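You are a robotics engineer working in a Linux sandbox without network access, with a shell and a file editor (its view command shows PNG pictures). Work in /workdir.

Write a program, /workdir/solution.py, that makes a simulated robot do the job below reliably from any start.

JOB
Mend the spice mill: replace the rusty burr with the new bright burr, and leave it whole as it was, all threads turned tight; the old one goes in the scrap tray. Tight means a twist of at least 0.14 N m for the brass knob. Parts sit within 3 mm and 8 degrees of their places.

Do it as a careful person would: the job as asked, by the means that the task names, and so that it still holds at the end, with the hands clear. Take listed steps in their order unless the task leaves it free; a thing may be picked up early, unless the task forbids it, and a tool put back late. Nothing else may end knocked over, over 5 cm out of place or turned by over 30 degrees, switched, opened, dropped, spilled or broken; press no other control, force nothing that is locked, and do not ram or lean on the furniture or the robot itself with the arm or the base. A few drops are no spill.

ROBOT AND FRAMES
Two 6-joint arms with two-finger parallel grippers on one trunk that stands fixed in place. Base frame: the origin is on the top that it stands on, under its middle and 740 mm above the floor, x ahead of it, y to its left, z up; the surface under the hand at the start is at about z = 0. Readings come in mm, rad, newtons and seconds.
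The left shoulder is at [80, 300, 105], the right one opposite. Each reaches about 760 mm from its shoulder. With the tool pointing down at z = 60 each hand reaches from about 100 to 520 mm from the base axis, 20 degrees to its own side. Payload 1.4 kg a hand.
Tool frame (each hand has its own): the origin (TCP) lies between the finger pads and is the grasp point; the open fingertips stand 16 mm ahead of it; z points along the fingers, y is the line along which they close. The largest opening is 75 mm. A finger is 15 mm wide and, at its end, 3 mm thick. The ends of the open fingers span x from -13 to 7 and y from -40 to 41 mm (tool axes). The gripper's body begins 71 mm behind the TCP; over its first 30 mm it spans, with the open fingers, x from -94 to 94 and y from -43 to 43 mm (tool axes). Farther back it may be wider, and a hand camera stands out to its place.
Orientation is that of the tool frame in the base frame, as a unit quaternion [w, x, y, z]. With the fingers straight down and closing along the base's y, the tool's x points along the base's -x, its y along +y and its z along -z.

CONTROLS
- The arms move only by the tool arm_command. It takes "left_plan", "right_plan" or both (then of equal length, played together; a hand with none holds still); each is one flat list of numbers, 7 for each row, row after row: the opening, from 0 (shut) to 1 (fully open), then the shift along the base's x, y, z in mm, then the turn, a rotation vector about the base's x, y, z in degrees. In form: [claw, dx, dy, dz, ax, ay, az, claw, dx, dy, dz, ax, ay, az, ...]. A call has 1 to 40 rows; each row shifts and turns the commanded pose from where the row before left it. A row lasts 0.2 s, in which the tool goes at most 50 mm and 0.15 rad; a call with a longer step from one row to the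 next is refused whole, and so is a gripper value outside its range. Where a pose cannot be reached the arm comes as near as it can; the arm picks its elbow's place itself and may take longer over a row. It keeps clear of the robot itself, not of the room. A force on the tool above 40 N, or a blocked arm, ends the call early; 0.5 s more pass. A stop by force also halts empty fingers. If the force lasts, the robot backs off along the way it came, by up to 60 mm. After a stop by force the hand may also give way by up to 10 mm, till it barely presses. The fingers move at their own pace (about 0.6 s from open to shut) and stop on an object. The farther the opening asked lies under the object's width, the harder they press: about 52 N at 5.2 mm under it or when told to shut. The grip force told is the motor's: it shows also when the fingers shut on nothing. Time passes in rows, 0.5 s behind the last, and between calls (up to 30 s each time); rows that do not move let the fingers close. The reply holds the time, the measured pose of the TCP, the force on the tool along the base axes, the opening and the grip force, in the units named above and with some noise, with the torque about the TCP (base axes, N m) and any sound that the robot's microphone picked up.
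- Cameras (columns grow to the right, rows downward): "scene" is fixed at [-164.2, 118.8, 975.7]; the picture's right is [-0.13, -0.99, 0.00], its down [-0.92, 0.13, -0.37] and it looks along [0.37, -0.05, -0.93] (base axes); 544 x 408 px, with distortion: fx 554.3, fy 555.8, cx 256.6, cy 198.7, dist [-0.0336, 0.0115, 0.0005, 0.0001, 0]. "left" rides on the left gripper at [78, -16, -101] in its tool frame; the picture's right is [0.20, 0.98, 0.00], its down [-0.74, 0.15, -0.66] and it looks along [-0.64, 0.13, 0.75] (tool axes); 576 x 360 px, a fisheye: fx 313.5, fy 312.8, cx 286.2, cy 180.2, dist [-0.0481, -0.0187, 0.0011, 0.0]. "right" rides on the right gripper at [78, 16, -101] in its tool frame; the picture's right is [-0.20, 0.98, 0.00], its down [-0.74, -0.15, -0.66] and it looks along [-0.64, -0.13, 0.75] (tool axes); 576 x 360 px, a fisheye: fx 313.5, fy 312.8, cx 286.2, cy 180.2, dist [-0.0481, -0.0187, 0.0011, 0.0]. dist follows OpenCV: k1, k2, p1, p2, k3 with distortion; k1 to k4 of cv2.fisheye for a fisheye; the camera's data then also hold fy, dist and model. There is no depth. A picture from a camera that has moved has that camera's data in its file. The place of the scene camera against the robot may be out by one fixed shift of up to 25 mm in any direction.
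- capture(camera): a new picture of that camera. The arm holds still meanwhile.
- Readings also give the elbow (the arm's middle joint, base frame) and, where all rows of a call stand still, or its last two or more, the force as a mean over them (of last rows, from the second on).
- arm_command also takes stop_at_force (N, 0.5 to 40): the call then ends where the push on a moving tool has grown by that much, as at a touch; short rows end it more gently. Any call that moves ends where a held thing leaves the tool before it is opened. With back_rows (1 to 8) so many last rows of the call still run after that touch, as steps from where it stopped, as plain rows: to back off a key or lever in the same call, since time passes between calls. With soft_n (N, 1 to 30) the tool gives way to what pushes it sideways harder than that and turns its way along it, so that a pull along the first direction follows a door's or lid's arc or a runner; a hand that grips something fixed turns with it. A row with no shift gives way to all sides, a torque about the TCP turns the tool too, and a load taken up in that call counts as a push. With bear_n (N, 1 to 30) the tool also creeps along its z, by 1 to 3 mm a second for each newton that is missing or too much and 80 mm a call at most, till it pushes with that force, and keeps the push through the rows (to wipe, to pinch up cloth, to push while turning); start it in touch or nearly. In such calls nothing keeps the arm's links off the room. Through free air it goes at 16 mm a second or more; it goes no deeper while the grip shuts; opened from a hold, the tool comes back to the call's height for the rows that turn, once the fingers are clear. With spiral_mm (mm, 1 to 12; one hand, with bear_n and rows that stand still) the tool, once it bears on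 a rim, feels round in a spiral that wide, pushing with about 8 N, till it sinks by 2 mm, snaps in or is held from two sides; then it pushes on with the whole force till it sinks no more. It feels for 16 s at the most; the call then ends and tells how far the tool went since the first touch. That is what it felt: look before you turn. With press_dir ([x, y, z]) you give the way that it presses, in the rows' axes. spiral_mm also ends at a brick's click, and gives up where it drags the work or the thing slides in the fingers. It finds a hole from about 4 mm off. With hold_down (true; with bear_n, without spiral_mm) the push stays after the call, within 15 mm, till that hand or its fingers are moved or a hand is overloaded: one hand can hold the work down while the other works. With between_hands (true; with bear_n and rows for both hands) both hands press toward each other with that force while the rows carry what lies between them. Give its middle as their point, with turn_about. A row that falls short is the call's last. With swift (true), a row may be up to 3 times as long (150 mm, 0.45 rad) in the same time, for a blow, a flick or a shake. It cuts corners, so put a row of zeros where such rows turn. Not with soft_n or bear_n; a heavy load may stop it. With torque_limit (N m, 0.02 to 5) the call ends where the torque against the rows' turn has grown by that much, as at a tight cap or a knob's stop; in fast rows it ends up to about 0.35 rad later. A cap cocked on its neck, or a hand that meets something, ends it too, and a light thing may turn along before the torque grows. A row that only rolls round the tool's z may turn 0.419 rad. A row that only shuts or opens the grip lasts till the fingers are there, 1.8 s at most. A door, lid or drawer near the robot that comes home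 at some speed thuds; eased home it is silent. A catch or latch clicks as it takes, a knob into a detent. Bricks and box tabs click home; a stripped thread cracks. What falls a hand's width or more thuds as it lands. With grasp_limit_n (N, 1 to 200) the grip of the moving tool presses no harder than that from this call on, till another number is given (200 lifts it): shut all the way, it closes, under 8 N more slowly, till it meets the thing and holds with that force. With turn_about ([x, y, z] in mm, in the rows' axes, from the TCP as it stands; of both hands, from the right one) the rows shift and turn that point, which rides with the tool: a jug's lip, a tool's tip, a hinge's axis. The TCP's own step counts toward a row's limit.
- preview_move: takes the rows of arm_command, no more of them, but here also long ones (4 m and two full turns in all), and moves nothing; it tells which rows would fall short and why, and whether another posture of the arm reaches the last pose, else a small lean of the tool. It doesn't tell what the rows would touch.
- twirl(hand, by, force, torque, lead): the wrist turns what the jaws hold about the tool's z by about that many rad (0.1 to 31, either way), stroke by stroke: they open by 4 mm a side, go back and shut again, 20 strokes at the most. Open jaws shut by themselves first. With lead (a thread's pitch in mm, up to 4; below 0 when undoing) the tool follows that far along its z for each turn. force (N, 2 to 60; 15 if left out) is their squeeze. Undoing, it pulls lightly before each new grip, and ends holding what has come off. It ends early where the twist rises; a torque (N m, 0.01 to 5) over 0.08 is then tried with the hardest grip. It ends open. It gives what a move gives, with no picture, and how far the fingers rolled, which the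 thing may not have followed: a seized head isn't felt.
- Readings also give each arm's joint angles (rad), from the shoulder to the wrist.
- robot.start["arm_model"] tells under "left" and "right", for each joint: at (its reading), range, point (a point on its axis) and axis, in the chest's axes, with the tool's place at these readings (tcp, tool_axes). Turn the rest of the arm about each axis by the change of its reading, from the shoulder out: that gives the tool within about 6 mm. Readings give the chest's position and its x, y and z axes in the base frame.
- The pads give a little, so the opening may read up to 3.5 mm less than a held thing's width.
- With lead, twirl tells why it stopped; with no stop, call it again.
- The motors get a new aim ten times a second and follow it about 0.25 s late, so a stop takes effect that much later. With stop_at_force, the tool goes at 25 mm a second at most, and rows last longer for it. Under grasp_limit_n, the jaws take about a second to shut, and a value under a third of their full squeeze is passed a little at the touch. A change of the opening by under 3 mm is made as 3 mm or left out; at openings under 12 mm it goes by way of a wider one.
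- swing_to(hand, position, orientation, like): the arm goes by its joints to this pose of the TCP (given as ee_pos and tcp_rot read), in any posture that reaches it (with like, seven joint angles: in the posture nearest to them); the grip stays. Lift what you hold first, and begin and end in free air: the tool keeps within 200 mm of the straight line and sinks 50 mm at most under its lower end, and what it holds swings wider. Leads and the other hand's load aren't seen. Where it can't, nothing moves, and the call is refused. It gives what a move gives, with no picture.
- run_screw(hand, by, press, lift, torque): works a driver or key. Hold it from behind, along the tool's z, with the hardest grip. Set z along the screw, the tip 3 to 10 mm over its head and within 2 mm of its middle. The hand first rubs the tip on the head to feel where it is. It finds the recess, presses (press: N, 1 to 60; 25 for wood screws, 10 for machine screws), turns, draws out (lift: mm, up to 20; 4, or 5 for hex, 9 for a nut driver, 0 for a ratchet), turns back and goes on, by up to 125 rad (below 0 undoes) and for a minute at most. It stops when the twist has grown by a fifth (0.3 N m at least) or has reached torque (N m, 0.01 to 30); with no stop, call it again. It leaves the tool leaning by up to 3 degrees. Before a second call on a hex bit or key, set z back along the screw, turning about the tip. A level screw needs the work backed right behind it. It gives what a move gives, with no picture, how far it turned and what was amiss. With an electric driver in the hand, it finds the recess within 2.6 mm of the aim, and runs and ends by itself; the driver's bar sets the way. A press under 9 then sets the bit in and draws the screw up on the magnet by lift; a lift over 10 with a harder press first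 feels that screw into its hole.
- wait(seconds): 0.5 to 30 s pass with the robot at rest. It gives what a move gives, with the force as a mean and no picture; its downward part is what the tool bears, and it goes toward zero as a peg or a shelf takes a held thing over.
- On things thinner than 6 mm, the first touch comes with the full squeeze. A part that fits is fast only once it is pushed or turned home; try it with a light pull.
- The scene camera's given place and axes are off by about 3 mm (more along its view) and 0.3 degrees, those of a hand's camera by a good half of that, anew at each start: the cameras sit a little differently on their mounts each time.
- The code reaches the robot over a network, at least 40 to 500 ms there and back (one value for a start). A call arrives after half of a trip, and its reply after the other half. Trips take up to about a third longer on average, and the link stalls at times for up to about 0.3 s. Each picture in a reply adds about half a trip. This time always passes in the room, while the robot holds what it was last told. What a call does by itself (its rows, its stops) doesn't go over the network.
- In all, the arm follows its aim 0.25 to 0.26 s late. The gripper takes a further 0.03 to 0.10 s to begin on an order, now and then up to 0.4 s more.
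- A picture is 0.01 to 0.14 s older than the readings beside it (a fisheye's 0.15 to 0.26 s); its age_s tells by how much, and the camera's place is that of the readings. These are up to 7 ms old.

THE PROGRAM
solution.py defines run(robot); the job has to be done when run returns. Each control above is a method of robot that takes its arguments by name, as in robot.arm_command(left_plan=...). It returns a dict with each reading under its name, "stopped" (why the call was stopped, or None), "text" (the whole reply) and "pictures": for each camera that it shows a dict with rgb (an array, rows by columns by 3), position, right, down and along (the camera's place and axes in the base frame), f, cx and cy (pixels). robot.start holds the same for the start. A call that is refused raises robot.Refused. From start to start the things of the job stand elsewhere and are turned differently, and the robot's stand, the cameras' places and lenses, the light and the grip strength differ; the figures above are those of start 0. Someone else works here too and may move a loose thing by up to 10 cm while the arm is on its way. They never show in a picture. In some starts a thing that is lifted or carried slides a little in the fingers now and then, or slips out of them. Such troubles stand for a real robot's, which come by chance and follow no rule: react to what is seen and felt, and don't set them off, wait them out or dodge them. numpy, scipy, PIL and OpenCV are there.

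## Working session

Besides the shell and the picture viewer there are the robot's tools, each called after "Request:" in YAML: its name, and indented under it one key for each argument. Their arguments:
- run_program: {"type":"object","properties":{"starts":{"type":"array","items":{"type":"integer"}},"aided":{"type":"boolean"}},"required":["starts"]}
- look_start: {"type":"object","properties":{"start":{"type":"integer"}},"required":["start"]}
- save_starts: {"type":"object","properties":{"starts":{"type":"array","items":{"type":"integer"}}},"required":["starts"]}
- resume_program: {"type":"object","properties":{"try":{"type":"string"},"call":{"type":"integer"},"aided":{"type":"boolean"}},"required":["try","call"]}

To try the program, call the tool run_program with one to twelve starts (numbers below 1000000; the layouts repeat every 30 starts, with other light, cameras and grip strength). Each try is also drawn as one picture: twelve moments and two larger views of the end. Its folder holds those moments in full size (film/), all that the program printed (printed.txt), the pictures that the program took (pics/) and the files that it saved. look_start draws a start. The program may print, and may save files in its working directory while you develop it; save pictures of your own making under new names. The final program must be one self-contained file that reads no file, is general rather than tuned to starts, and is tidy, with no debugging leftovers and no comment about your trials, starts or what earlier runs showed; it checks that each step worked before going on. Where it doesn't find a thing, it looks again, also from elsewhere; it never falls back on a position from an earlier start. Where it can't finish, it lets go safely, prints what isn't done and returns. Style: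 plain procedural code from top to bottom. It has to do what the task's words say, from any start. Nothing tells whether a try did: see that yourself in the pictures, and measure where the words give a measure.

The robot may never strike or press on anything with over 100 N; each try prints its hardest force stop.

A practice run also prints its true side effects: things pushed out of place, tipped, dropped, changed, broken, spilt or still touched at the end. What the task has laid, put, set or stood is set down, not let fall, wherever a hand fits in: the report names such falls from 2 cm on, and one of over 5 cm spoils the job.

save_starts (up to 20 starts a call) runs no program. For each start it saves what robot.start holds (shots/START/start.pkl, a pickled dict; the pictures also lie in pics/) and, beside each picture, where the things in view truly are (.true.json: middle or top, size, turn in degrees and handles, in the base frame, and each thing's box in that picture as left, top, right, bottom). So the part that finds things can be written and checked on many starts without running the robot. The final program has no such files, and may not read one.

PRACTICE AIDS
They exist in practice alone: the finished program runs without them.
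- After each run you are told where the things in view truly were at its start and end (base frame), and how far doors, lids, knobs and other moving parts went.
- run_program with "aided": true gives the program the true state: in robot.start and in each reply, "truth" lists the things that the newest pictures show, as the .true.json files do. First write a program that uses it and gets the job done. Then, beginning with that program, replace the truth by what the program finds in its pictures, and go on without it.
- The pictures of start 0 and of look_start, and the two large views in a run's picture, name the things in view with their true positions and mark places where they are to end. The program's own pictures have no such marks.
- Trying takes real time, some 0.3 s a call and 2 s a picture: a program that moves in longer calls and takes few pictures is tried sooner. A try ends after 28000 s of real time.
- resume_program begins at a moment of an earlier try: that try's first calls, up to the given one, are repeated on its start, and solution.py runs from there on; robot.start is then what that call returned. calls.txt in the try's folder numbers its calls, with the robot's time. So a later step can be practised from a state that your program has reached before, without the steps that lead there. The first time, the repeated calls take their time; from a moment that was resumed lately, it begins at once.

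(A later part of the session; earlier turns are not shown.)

```bash
cd /workdir && git status --short | head -20 && wc -l dev/*.py && cat mk.sh && cat dev/a_geom.py dev/b_arm.py
```

```text
    78 dev/a_geom.py
   227 dev/b_arm.py
   100 dev/c_shapes.py
   237 dev/d_vision.py
   199 dev/e_plan.py
    17 dev/ex1.py
    24 dev/ex10.py
    22 dev/ex11.py
    16 dev/ex12.py
    26 dev/ex13.py
    37 dev/ex14.py
    23 dev/ex15.py
     9 dev/ex16.py
    25 dev/ex2.py
    16 dev/ex3.py
    23 dev/ex4.py
    21 dev/ex5.py
    15 dev/ex6.py
    26 dev/ex7.py
    60 dev/ex8.py
    24 dev/ex9.py
   306 dev/f_find.py
   154 dev/g_hand.py
   334 dev/h_job.py
    90 dev/harness.py
    35 dev/lib0.py
    79 dev/vis0.py
  2223 total
#!/bin/sh
cat dev/[a-h]_*.py dev/harness.py $1 > solution.py
from types import SimpleNamespace

import cv2
import numpy as np
from scipy.optimize import least_squares
from scipy.spatial import ConvexHull
from scipy.spatial.transform import Rotation

UP = np.array([0.0, 0.0, 1.0])


class Trouble(Exception):
    """A step that cannot be carried out as things stand."""


# ---------------------------------------------------------------- frames (mm, rad)

def frame(rotation=np.eye(3), position=(0, 0, 0)):
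    T = np.eye(4)
    T[:3, :3], T[:3, 3] = rotation, position
    return T


def shift(x=0.0, y=0.0, z=0.0):
    return frame(position=(x, y, z))


def rot(vector):
    return cv2.Rodrigues(np.asarray(vector, float))[0]


def rotvec(rotation):
    return Rotation.from_matrix(rotation).as_rotvec()


def spin(degrees):
    return frame(rot(UP * np.radians(degrees)))


def inv(T):
    return frame(T[:3, :3].T, -T[:3, :3].T @ T[:3, 3])


def apply(T, points):
    return np.asarray(points, float) @ T[:3, :3].T + T[:3, 3]


def unit(v):
    return v / (np.linalg.norm(v, axis=-1, keepdims=True) + 1e-12)


def difference(A, B):
    """Shift and turn, in the outer axes, that take frame A to frame B."""
    return np.r_[B[:3, 3] - A[:3, 3], rotvec(B[:3, :3] @ A[:3, :3].T)]


def displaced(T, d):
    return frame(rot(d[3:]) @ T[:3, :3], T[:3, 3] + d[:3])


def heading(v):
    return np.degrees(np.arctan2(v[1], v[0]))


def tilt(T):
    return np.degrees(np.arccos(np.clip(T[2, 2], -1, 1)))


def wrap(degrees, period=360.0):
    return (degrees + period / 2) % period - period / 2


def tool_pose(position, yaw, lean=0.0):
    """Fingers down, the camera looking along yaw, the fingertips swung forward by lean (degrees)."""
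    R = Rotation.from_euler("ZY", [yaw, -lean], degrees=True).as_matrix()
    return frame(R @ np.diag([-1.0, 1.0, -1.0]), position)


# ---------------------------------------------------------------- the arms

MOVING = [0, 1, 3, 4, 5, 6]
DEAD_BAND = np.radians([[-0.35, -1.0, -1.15, -0.75, -0.75, -0.9], [0.4, 0.6, 0.65, 0.75, 0.75, 0.9]])
STIFFNESS = np.array([80.0, 80.0, 80.0, 10.0, 10.0, 7.0])
FULL_GAP = 75.0
CAMERA_MOUNT = {"left": frame(rot([-0.5994, -0.4881, 1.3039]), (77.8, -16.1, -101.2)),
                "right": frame(rot([-0.5152, -0.6325, 1.6899]), (77.5, 15.9, -100.4))}


def new_arm(robot, side):
    model = robot.start["arm_model"][side]
    chest = np.array(robot.start["chest position"])
    arm = SimpleNamespace(
        robot=robot, side=side,
        at=np.array(model["at"])[MOVING], limits=np.array(model["range"])[MOVING],
        points=np.array(model["point"])[MOVING] + chest, axes=unit(np.array(model["axis"])[MOVING]),
        tool=frame(Rotation.from_matrix(np.array(model["tool_axes"]).T).as_matrix(), model["tcp"] + chest),
        offsets=np.zeros(6), sag=np.zeros(6), opening=FULL_GAP,
        mount=CAMERA_MOUNT[side], trim=np.zeros(3), load=None, resting=False)
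    take_reading(arm, robot.start)
    arm.aim = forward(arm, arm.q)[0]
    return arm


def forward(arm, q):
    """The tool's frame and the Jacobian at joint angles q."""
    T = np.eye(4)
    axes, points = [], []
    for axis, point, angle in zip(arm.axes, arm.points, q - arm.at):
        axes.append(T[:3, :3] @ axis)
        points.append(apply(T, point))
        R = rot(axis * angle)
        T = T @ frame(R, point - R @ point)
    T = T @ arm.tool
    return T, np.vstack([np.cross(axes, T[:3, 3] - np.array(points)).T, np.array(axes).T])


def inverse(arm, T, q, low=-np.inf, high=np.inf):
    """Joint angles from q on that give the frame T, and by how much (mm, degrees) they miss it.

    Where a joint meets its limit, the tool's place is kept and its orientation gives way.
    """
    scale = np.array([1, 1, 1, 25, 25, 25])
    for _ in range(40):
        now, J = forward(arm, q)
        error = difference(now, T)
        J = J * scale[:, None]
        for _ in range(2):
            step = np.linalg.solve(J.T @ J + 4 * np.eye(6), J.T @ (error * scale))
            J[:, ((q <= low) & (step < 0)) | ((q >= high) & (step > 0))] = 0
        if np.abs(step).max() < 1e-4:
            break
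        q = np.clip(q + step * min(1.0, 0.4 / np.abs(step).max()), low, high)
    return q, np.linalg.norm(error[:3]), np.degrees(np.linalg.norm(error[3:]))


def take_reading(arm, reply):
    w, x, y, z = reply[arm.side + "_tcp_rot"]
    read = frame(Rotation.from_quat([x, y, z, w]).as_matrix(), reply[arm.side + "_ee_pos"])
    arm.q = inverse(arm, read, np.array(reply[arm.side + "_joint angles"])[MOVING])[0]
    arm.gap = reply[arm.side + "_finger_gap"]
    arm.twist = reply[arm.side + "_wrist_torque"][2]
    arm.reply = reply


def pose(arm, q=None):
    """Where the tool truly is, by the calibration so far."""
    return shift(*arm.trim) @ forward(arm, (arm.q if q is None else q) + arm.offsets)[0]


def facing(arm, point):
    return heading(point[:2] - arm.points[0][:2])


def distance(arm, point):
    return np.linalg.norm(point[:2] - arm.points[0][:2])


def joints_for(arm, T, near=None, give=0.5):
    """Motor angles that truly put the tool at T, leaning by at most give degrees, or None."""
    if near is None:
        near = np.array([np.radians(facing(arm, T[:3, 3])) * arm.axes[0][2], 0.0, 1.8, 1.2, 1.57, 0.0])
    low, high = (arm.limits + (0.035, -0.035)).T + arm.offsets
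    q, off, lean = inverse(arm, shift(*-arm.trim) @ T, near + arm.offsets, low, high)
    return q - arm.offsets if off < 3 and lean < give else None


def deflection(arm):
    """How far each joint's aim lies ahead of it: the part that friction takes up, and the part that presses."""
    ahead = inverse(arm, arm.aim, arm.q)[0] - arm.q - arm.sag
    slack = np.clip(ahead, *DEAD_BAND)
    return slack, ahead - slack


def rows_to(arm, aims):
    """Rows that take the commanded pose through the joint angles aims."""
    rows, last = [], arm.aim
    for q in aims:
        wanted = forward(arm, np.clip(q + arm.sag, arm.limits[:, 0] + 0.008, arm.limits[:, 1] - 0.008))[0]
        step, last = difference(last, wanted), wanted
        parts = int(max(np.linalg.norm(step[:3]) / 48, np.linalg.norm(step[3:]) / 0.145)) + 1
        rows += [[arm.opening / FULL_GAP, *step[:3] / parts, *np.degrees(step[3:]) / parts]] * parts
    return rows


def leading(arm, path):
    """The aims that draw the joints along path: each leads its joint by the dead band."""
    aims, slack = [], deflection(arm)[0]
    for last, q in zip([arm.q, *path], path):
        slack = np.clip(slack + 10 * (q - last), *DEAD_BAND)
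        aims.append(q + slack)
    return np.array(aims)


def send(arm, rows, **options):
    """Plays rows; tells whether they were cut short. A load that has left the fingers is given up."""
    for first in range(0, len(rows), 40):
        part = np.array(rows[first:first + 40], float)
        take_reading(arm, arm.robot.arm_command(**{arm.side + "_plan": part.ravel().tolist()}, **options))
        stopped, load = bool(arm.reply["stopped"]) or "out of reach" in arm.reply["text"], arm.load
        for row in part:
            arm.aim = displaced(arm.aim, np.r_[row[1:4], np.radians(row[4:])])
        if stopped:
            arm.aim = forward(arm, arm.q)[0]
        if load and (arm.gap < load.width - 8 or "left the tool" in arm.reply["text"]):
            load.T, load.last_seen, load.mounted, arm.load = None, pose(arm)[:3, 3], False, None
            raise Trouble(f"the {load.name} slipped out of the fingers")
        if stopped:
            return True
    return False


def still(arm, count=1):
    return [[arm.opening / FULL_GAP, 0, 0, 0, 0, 0, 0]] * count


def glide(arm, aims):
    """Moves through free air, and learns from where the joints come to rest how much they sag."""
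    if send(arm, rows_to(arm, aims) + still(arm)):
        raise Trouble(f"the {arm.side} arm was stopped on its way")
    arm.sag = np.clip(arm.sag + deflection(arm)[1], -0.04, 0.04)


def follow(arm, path):
    glide(arm, leading(arm, within_reach(arm, path)))


def trace(arm, frames, start=None, give=8.0):
    """Joint path through frames, or None if it leaves the arm's reach."""
    path = [arm.q if start is None else start]
    for T in frames:
        path.append(joints_for(arm, T, path[-1], give))
        if path[-1] is None:
            return None
    return path[1:]


def between(A, B, stride=25.0):
    """Frames on the straight way from A to B."""
    d = difference(A, B)
    count = int(max(np.linalg.norm(d[:3]) / stride, np.linalg.norm(d[3:]) / min(0.1, stride / 200))) + 1
    return [displaced(A, d * k / count) for k in range(1, count + 1)]


def within_reach(arm, path):
    if path is None:
        raise Trouble(f"a place is out of the {arm.side} arm's reach")
    return path


def nudge(arm, q):
    """A small, slow correction toward the joint angles q."""
    (slack, strain), way, middle = deflection(arm), q - arm.q, DEAD_BAND.mean(0)
    edge = np.where(way > 0, DEAD_BAND[1], DEAD_BAND[0])
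    first = arm.q + slack + strain
    last = arm.q + np.where(np.abs(way) > 0.002, 0.9 * way + 0.95 * edge, middle + 0.6 * (slack - middle))
    glide(arm, [first + (last - first) * part for part in (0.44, 0.75, 0.94, 1.0)])


def move(arm, T, within=None, stride=25.0, give=8.0):
    """Straight move through free air; within (mm) asks for corrections till the tool is that near."""
    before, stalls = np.inf, 0
    for attempt in range(7):
        path = within_reach(arm, trace(arm, between(pose(arm), T, stride), give=give))
        error = difference(pose(arm), pose(arm, path[-1]))
        size = max(np.linalg.norm(error[:3]), 80 * np.linalg.norm(error[3:]))
        stalls += size > max(2.0, 0.8 * before)
        if (attempt and within is None) or (within and size < within + 0.1 * attempt) or stalls > 1:
            return
        if size < 8:
            nudge(arm, path[-1])
        else:
            follow(arm, path)
        before = size


def push(arm, stages, **options):
    """Leads the tool through stages, (frame, force, rows), while it bears on what it touches with that force."""
    frames, forces, before, last = [], [], pose(arm), np.zeros(3)
    for T, force, count in stages:
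        for part in np.arange(1, count + 1) / count:
            frames.append(displaced(before, difference(before, T) * part))
            forces.append(last + (force - last) * part)
        before, last = T, force
    path = within_reach(arm, trace(arm, frames))
    fading = np.maximum(1 - np.arange(1, len(path) + 1) / stages[0][2], 0)
    leads = np.array([forward(arm, q)[1][:3].T @ force / 1000 / STIFFNESS for q, force in zip(path, forces)])
    aims = leading(arm, path) + leads + fading[:, None] * deflection(arm)[1]
    return send(arm, rows_to(arm, aims) + still(arm), **options)


def bearing(arm):
    """How far below the tool its aim lies, friction apart."""
    return pose(arm)[2, 3] - pose(arm, arm.q + deflection(arm)[1])[2, 3]


def relax(arm):
    """Stops bearing on whatever the tool touches."""
    send(arm, rows_to(arm, [arm.q + 0.5 * (deflection(arm)[0] + DEAD_BAND.mean(0))]) + still(arm, 2))


def set_opening(arm, opening, **options):
    arm.opening = opening
    send(arm, still(arm, 3), **options)

bash: git: command not found
```

```bash
cd /workdir && cat dev/c_shapes.py dev/d_vision.py
```

```text
# ---------------------------------------------------------------- shapes, as unions of convex solids

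def solid(points):
    points = np.asarray(points, float)
    return SimpleNamespace(corners=points, planes=np.unique(ConvexHull(points).equations.round(5), axis=0),
                           mark=np.ptp(points, axis=0).min() < 0.1)


def turned(*profile, at=(0, 0)):
    """A solid of revolution from (radius, height) pairs."""
    a = np.arange(36) * np.pi / 18
    return solid(np.vstack([np.c_[at[0] + r * np.cos(a), at[1] + r * np.sin(a), np.full(36, z)]
                            for r, z in profile]))


def block(xs, ys, zs):
    return solid([(x, y, z) for x in xs for y in ys for z in zs])


def ring(radius, z):
    """A mark: an edge that lies on a face."""
    return turned((radius, z - 0.01), (radius, z))


def square(half, z):
    return block((-half, half), (-half, half), (z - 0.01, z))


def placed(shape, T):
    out = []
    for piece in shape:
        normals = piece.planes[:, :3] @ T[:3, :3].T
        out.append(SimpleNamespace(corners=apply(T, piece.corners), mark=piece.mark,
                                   planes=np.c_[normals, piece.planes[:, 3] - normals @ T[:3, 3]]))
    return out


def scatter(shape):
    """Points on and in a shape's pieces."""
    corners = [piece.corners if len(piece.corners) <= 8 else piece.corners[::6] for piece in shape if not piece.mark]
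    points = [(c[:, None] + (c - c[:, None]) * t).reshape(-1, 3) for c in corners for t in (0.25, 0.5)]
    return np.unique(np.vstack(points).round(1), axis=0)


def gripper(gap):
    """Both fingers, then the body, in the tool's axes."""
    tip = np.array([[5.8, 0.1, 15.6], [6.4, 2.7, 15.7], [-4.6, 0.1, 15.6], [-4.6, 2.1, 15.6]])
    knee = np.array([[6.7, 7.5, -12.1], [6.7, 0.4, -12.1], [-17.8, 0.1, 1.1], [-17.8, 4.1, 1.1]])
    root = np.array([[7.3, 20.7, -45.2], [7, 22, -55], [7, 2, -55], [-52, 2.1, -41.1], [-52, 14, -41.1]])
    fingers = [solid((np.vstack(part) + (0, gap / 2, 0)) * (1, side, 1))
               for side in (1, -1) for part in ((tip, knee), (knee, root))]
    return fingers + [block((-90, 10), (-62, 62), (-100, -52))]


def hand_points(gap):
    """Points all over the hand, in the tool's axes: fingers, palm, wrist and camera."""
    webs = [solid([(x, side * (gap / 2 + y), z) for x, z in ((8, -57), (8, -42), (-50, -35), (-95, -57))
                   for y in (0, 30)]) for side in (1, -1)]
    return scatter(gripper(gap)[:4] + webs + [block((-95, 9), (-44, 44), (-100, -57)),
                                             block((-85, 0), (-45, 45), (-215, -100)),
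                                             block((64, 100), (-32, 32), (-126, -88))])


# The mill's frame lies on its axis, level with the rim; its spout points along -x.
RIM = 78.0
MILL = placed([turned((46, 0), (46, 4.3), (28, 12)), turned((28, 12), (27.5, 42.5)),
               turned((27.5, 42.5), (52, 74.7), (52, 78)), ring(48, 78), block((-12, 12), (-64, 64), (0, 4.2)),
               solid([(x, y, z) for x, z in ((-25, 24.4), (-57.4, 11.2), (-28.8, 33.5), (-61.1, 20.3))
                      for y in (-12.2, 12.2)])], shift(z=-RIM))
# The loose parts' frames lie on their axes, at their feet.
KNOB = [turned((14.9, 6), (14.9, 16.5), (13.3, 20)), turned((10, 0), (10, 6)), ring(13.1, 20), ring(4.35, 20)]
CRANK = [block((-14, 14), (-14, 14), (0, 8.2)), block((14, 77), (-6.8, 6.8), (0, 4.8)), square(7.7, 8.2),
         turned((5.2, 4.8), (11.9, 22.3), (11.9, 35), (4.8, 41), at=(70, 0))]
BURR = [turned((17.5, 0), (17.5, 5.5), (11.8, 24)), turned((11.1, 24), (11.1, 62)), block((-7.5, 7.5), (-7.5, 7.5), (62, 72)),
        ring(4.5, 72), square(7.4, 72), ring(11.1, 62)]
SHAFT = [turned((3.9, 42 - RIM), (3.9, 126 - RIM))]
TRAY = [block((-65, 65), (-50, 50), (0, 4)), block((-65, 65), (-50, -45), (0, 25)), block((-65, 65), (45, 50), (0, 25)),
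        block((-65, -60), (-50, 50), (0, 25)), block((60, 65), (-50, 50), (0, 25))]
TRUNK = [turned((52, 0), (52, 40), (36, 110)), turned((24, 110), (24, 600))] + [
    piece for y in (300, -300) for piece in (block((22, 98), (y - 102, y + 102), (0, 12)), turned((52, 12), (52, 140), at=(60, y)))]
SHOULDERS = [turned((70, 0), (70, 150), at=(60, y)) for y in (300, -300)]
BURR_SEAT, CRANK_SEAT, KNOB_SEAT, SHAFT_TIP, TRAY_FLOOR = 42.0, 104.0, 114.0, 126.0, 4.0


def new_thing(name, parts, grips, seat):
    """parts: (shape, colour cue) pairs; grips: (point, width, whether it is round about z) for the fingers."""
    shape = [piece for part in parts for piece in part[0]]
    return SimpleNamespace(name=name, parts=parts, shape=shape, points=scatter(shape), grips=grips, seat=seat,
                           T=None, mounted=False, last_seen=None, in_hand=None, width=None)


def new_things():
    burr_grips = [((0, 0, 48), 22, True), ((0, 0, 57), 22, True)]
    return SimpleNamespace(
        knob=new_thing("knob", [(KNOB, "brass")], [((0, 0, 12), 30, True)], KNOB_SEAT),
        crank=new_thing("crank", [(CRANK[:3], "black"), (CRANK[3:], "wood")], [((0, 0, 4), 28, False)], CRANK_SEAT),
        rusty=new_thing("rusty burr", [(BURR, "rust")], burr_grips, BURR_SEAT),
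        bright=new_thing("bright burr", [(BURR, None)], burr_grips, BURR_SEAT))


# ---------------------------------------------------------------- pictures

def project(view, points):
    """Pixels of points that are given in the camera's axes."""
    lens, k = view.lens, view.lens["dist"]
    x, y, z = points[..., 0], points[..., 1], points[..., 2]
    if lens["model"] == "fisheye":
        r = np.hypot(x, y) + 1e-9
        t = np.arctan2(r, z)
        s = t * (1 + k[0] * t ** 2 + k[1] * t ** 4 + k[2] * t ** 6 + k[3] * t ** 8) / r
        u, v = x * s, y * s
    else:
        x, y = x / z, y / z
        r2 = x * x + y * y
        s = 1 + k[0] * r2 + k[1] * r2 ** 2 + k[4] * r2 ** 3
        u = x * s + 2 * k[2] * x * y + k[3] * (r2 + 2 * x * x)
        v = y * s + 2 * k[3] * x * y + k[2] * (r2 + 2 * y * y)
    return np.stack([lens["f"] * u + lens["cx"], lens["fy"] * v + lens["cy"]], -1)


def pixels(view, points):
    return project(view, apply(inv(view.camera), points))


def sight_lines(view, uv):
    """Unit directions, in the base axes, of the lines of sight through pixels."""
    lens = view.lens
    K = np.array([[lens["f"], 0, lens["cx"]], [0, lens["fy"], lens["cy"]], [0, 0, 1]])
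    undistort = cv2.fisheye.undistortPoints if lens["model"] == "fisheye" else cv2.undistortPoints
    flat = undistort(np.asarray(uv, float).reshape(-1, 1, 2), K, np.array(lens["dist"], float)).reshape(-1, 2)
    return unit(np.c_[flat, np.ones(len(flat))]) @ view.camera[:3, :3].T


def at_height(view, uv, z):
    lines, eye = sight_lines(view, uv), view.camera[:3, 3]
    return eye + lines * ((z - eye[2]) / np.minimum(lines[:, 2:], -1e-3))


def lookup(image, uv):
    uv = np.asarray(uv, np.float32)
    flat = uv.reshape(-1, uv.shape[-2], 2)
    out = np.concatenate([cv2.remap(image, flat[k:k + 30000], None, cv2.INTER_LINEAR, borderMode=cv2.BORDER_REPLICATE)
                          for k in range(0, len(flat), 30000)])
    return out.reshape(uv.shape[:-1] + image.shape[2:])


def in_picture(view, uv, margin=4):
    height, width = view.rgb.shape[:2]
    inside = (uv[..., 0] > margin) & (uv[..., 0] < width - margin) & (uv[..., 1] > margin) & (uv[..., 1] < height - margin)
    if view.lens["model"] == "fisheye":
        inside &= np.hypot(uv[..., 0] - view.lens["cx"], uv[..., 1] - view.lens["cy"]) < 290
    return inside


def entry(piece, eye, points, grow):
    """How far along the way from eye to each point the grown piece begins (inf where it is missed)."""
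    start = piece.planes[:, :3] @ eye + piece.planes[:, 3] - grow
    slope = (points - eye) @ piece.planes[:, :3].T
    with np.errstate(divide="ignore", invalid="ignore"):
        t = -start / slope
    enter, leave = np.where(slope < 0, t, 0).max(1), np.where(slope >= 0, t, np.inf).min(1)
    return np.where(enter < leave, enter, np.inf)


def outline(view, shape, T, others=(), spacing=2.0):
    """Visible points of the contours of a shape at T: in its own axes, as pixels, with outward normals."""
    to_camera, eye = inv(view.camera) @ T, apply(inv(T), view.camera[:3, 3])
    points, along, owner = [], [], []
    for k, piece in enumerate(shape):
        seen = apply(to_camera, piece.corners)
        flat = view.lens["f"] * seen[:, :2] / np.maximum(seen[:, 2:], 5)
        loop = cv2.convexHull(flat.astype(np.float32), returnPoints=False).ravel()
        loop = np.r_[loop, loop[0]]
        run = np.r_[0, np.cumsum(np.linalg.norm(np.diff(project(view, seen[loop]), axis=0), axis=1) + 1e-6)]
        stops = np.arange(min(spacing, run[-1]) / 2, run[-1], spacing)
        edge = np.searchsorted(run, stops) - 1
        way = np.diff(piece.corners[loop], axis=0)[edge]
        points.append(piece.corners[loop[edge]] + way * ((stops - run[edge]) / np.diff(run)[edge])[:, None])
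        along.append(unit(way))
        owner.append(np.full(len(stops), k))
    points, along, owner = np.vstack(points), np.vstack(along), np.concatenate(owner)
    uv = project(view, apply(to_camera, points))
    shown, outer = in_picture(view, uv) & (apply(to_camera, points)[:, 2] > 10), np.ones(len(points), bool)
    marks = np.array([piece.mark for piece in shape])[owner]
    for k, piece in enumerate(shape):
        if not piece.mark:
            depth = np.where(owner == k, np.inf, entry(piece, eye, points, np.where(marks, -0.3, 0.4)[:, None]))
            shown &= depth > 1
            outer &= np.isinf(depth) & ~marks
    for piece in others:
        if not piece.mark:
            shown &= entry(piece, view.camera[:3, 3], apply(T, points), 1.0) > 1
    tangent = unit(project(view, apply(to_camera, points + 0.1 * along)) - uv)
    return SimpleNamespace(points=points[shown], uv=uv[shown], normals=np.c_[tangent[:, 1], -tangent[:, 0]][shown],
                           outer=outer[shown], owner=owner[shown], total=len(points))


def cue_edges(cue, uv, normals, reach):
    """For each contour point: where, along its normal, the cue drops most, and by how much."""
    s = np.arange(-reach - 3, reach + 3.1, 0.5)
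    total = np.cumsum(lookup(cue, uv[:, None] + normals[:, None] * s[:, None]), axis=1)
    drop, s = (2 * total[:, 6:-6] - total[:, :-12] - total[:, 12:]) / 6, s[6:-6] + 0.25
    best = np.argmax(drop * np.exp(-(s / reach) ** 2 / 4), axis=1)
    return s[best], drop[np.arange(len(best)), best]


def colour_edges(rgb, uv, normals):
    """For each contour point: the nearby step in colour, to a fraction of a pixel, and its size."""
    s = np.arange(-3.5, 3.6, 0.25)
    line = lookup(rgb, uv[:, None] + normals[:, None] * s[:, None])
    step = line[:, 2:8].mean(1) - line[:, -8:-2].mean(1)
    level, s = np.einsum("nsk,nk->ns", line, unit(step)), s[2:-2]
    slope = np.maximum(level[:, :-4] - level[:, 4:], 0)
    peak = s[np.argmax(slope * np.exp(-s * s / 8), axis=1)]
    slope = np.maximum(slope - 0.4 * slope.max(1, keepdims=True), 0) * (np.abs(s - peak[:, None]) < 1.6)
    return (slope * s).sum(1) / (slope.sum(1) + 1e-9), np.linalg.norm(step, axis=1)


def edge_gradient(view, T, points, normals):
    """How each contour point moves along its normal as the shape at T shifts and turns."""
    to_camera, world = inv(view.camera), apply(T, points)
    uv = project(view, apply(to_camera, world))
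    slope = np.stack([((project(view, apply(to_camera, world + 0.01 * e)) - uv) * normals).sum(1) * 100
                      for e in np.eye(3)], 1)
    return uv, np.c_[slope, np.cross(world - T[:3, 3], slope)]


def ramp(x, low, high):
    return np.clip((x - low) / (high - low), 0, 1).astype(np.float32)


def cover(view, pieces):
    """The pixels that pieces take up, with a narrow border."""
    mask = np.zeros(view.rgb.shape[:2], np.uint8)
    for piece in pieces:
        points = apply(inv(view.camera), scatter([piece])) if not piece.mark else np.zeros((0, 3))
        points = points[unit(points)[:, 2] > 0.3]
        if len(points) > 2:
            cv2.fillConvexPoly(mask, cv2.convexHull(project(view, points).astype(np.int32)), 1)
    return cv2.dilate(mask, np.ones((7, 7))) > 0


def new_view(picture, camera, hidden):
    """A picture with its colours judged against the table's, which fills most of it."""
    view = SimpleNamespace(lens=picture, rgb=picture["rgb"].astype(np.float32), camera=camera, hidden=hidden)
    height, width = view.rgb.shape[:2]
    grid = np.stack(np.meshgrid(np.arange(width), np.arange(height)), -1)
    view.free = ~cover(view, hidden) & in_picture(view, grid, 0)
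    spots = grid[::6, ::6][view.free[::6, ::6]]
    ground = at_height(view, spots, 0)
    near = np.hypot(ground[:, 0] - 150, ground[:, 1] / 2) < 250
    spots = spots[near] if near.sum() > 200 else spots
    logs = np.log(cv2.GaussianBlur(view.rgb, (0, 0), 0.7) + 8)
    channels = np.dstack([logs.mean(2), logs[..., 0] - logs[..., 1], logs[..., 1] - logs[..., 2]])
    light, red, yellow = np.moveaxis(channels - np.median(channels[spots[:, 1], spots[:, 0]], axis=0), 2, 0)
    view.light, view.red, view.yellow = light, red, yellow
    view.cues = {"red": (0.6 * ramp(red, 0.06, 0.18) + 0.4 * ramp(red, 0.18, 0.45)) * ramp(yellow, 0.45, 0.2)
                 * ramp(red - yellow, 0, 0.1),
                 "brass": ramp(yellow, 0.3, 0.6),
                 "rust": ramp(red, 0.2, 0.35) * ramp(yellow, 0.08, 0.18) * ramp(yellow, 0.65, 0.5),
                 "wood": ramp(yellow, 0.05, 0.12) * ramp(red, 0.02, 0.06) * ramp(light, -0.4, -0.1),
                 "black": ramp(light, -0.6, -1.0) * ramp(red, 0.35, 0.15) * ramp(yellow, 0.45, 0.25)}
    return view


def fit(view, parts, T, spread, reaches, others=()):
    """Moves the frame T of parts, (shape, cue) pairs, till their contours lie on the picture's edges.

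    spread is how far T may be out (mm, degrees); reaches (pixels) are the searches, from wide to fine.
    """
    first, prior = T, np.diag(1 / np.r_[spread[:3], np.radians(spread[3:])] ** 2)
    for reach in reaches:
        points, normals, targets, weights = [], [], [], []
        for k, (shape, cue) in enumerate(parts):
            around = [piece for j, part in enumerate(parts) if j != k for piece in placed(part[0], T)]
            line = outline(view, shape, T, [*view.hidden, *others, *around], 2.0 if reach < 6 else 4.0)
            if len(line.uv) == 0:
                continue
            if cue is None or reach < 3:
                offset, contrast = colour_edges(view.rgb, line.uv, line.normals)
                weight = ramp(contrast, 4, 25)
            else:
                offset, drop = cue_edges(view.cues[cue], line.uv, line.normals, reach)
                weight = ramp(drop, 0.2, 0.5) * line.outer
            points.append(line.points)
            normals.append(line.normals)
            targets.append(line.uv + line.normals * offset[:, None])
            weights.append(weight)
        if not points:
            return SimpleNamespace(T=first, information=prior, count=0, support=0.0)
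        points, normals, targets, weights = map(np.concatenate, (points, normals, targets, weights))
        noise = max(0.5, reach / 4)
        for _ in range(4):
            uv, J = edge_gradient(view, T, points, normals)
            miss = ((targets - uv) * normals).sum(1)
            w = weights / (1 + (miss / noise) ** 2) / (2 * noise) ** 2
            information = J.T @ (J * w[:, None]) + prior
            T = displaced(T, np.linalg.solve(information, J.T @ (w * miss) - prior @ difference(first, T)))
    return SimpleNamespace(T=T, information=information, count=len(miss),
                           support=float(np.mean((np.abs(miss) < 1.5 * noise) & (weights > 0.2))))


def edge_strength(view):
    """For eight directions, stacked one under the other: how clearly the colour changes that way at each pixel."""
    logs = np.log(cv2.GaussianBlur(view.rgb, (0, 0), 0.9) + 25)
    gx, gy = (cv2.Sobel(logs, cv2.CV_32F, *order, scale=1 / 8) for order in ((1, 0), (0, 1)))
    layers = []
    for a in np.arange(8) * np.pi / 8:
        across, along = (np.linalg.norm(gx * float(np.cos(b)) + gy * float(np.sin(b)), axis=2) for b in (a, a + np.pi / 2))
        layers.append(np.sqrt(ramp(across - along, 0.004, 0.08)) * view.free)
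    return np.vstack(layers)


def edge_score(view, strength, line, frames):
    """How well the contour line, taken to each of frames, lies on the picture's edges."""
    to_camera = (inv(view.camera) @ frames).astype(np.float32)
    uv = project(view, line.points.astype(np.float32) @ to_camera[:, :3, :3].transpose(0, 2, 1) + to_camera[:, None, :3, 3])
    layer = np.round(np.arctan2(line.normals[:, 1], line.normals[:, 0]) * 8 / np.pi) % 8
    return (lookup(strength, uv + np.c_[0 * layer, layer * view.rgb.shape[0]]) * in_picture(view, uv)).mean(1)


def slide(view, parts, T, span, others=()):
    """Shifts T across the line of sight, by up to span pixels, to where the parts' contours suit their cues best."""
    steps = np.arange(-span, span + 1, 2)
    shifts = np.stack(np.meshgrid(steps, steps), -1).reshape(-1, 1, 2)
    score = -1e-3 * np.linalg.norm(shifts[:, 0], axis=1)
    for shape, cue in parts:
        line = outline(view, shape, T, others, 5.0)
        uv, out = line.uv[line.outer], line.normals[line.outer] * 3
        if cue and len(uv):
            image = cv2.blur(view.cues[cue] * view.free, (3, 3))
            score += (lookup(image, uv - out + shifts) - lookup(image, uv + out + shifts)).sum(1)
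    eye = view.camera[:3, 3]
    line = sight_lines(view, pixels(view, T[:3, 3]) + shifts[np.argmax(score)])[0]
    return frame(T[:3, :3], eye + line * np.linalg.norm(T[:3, 3] - eye)), score.max()
```

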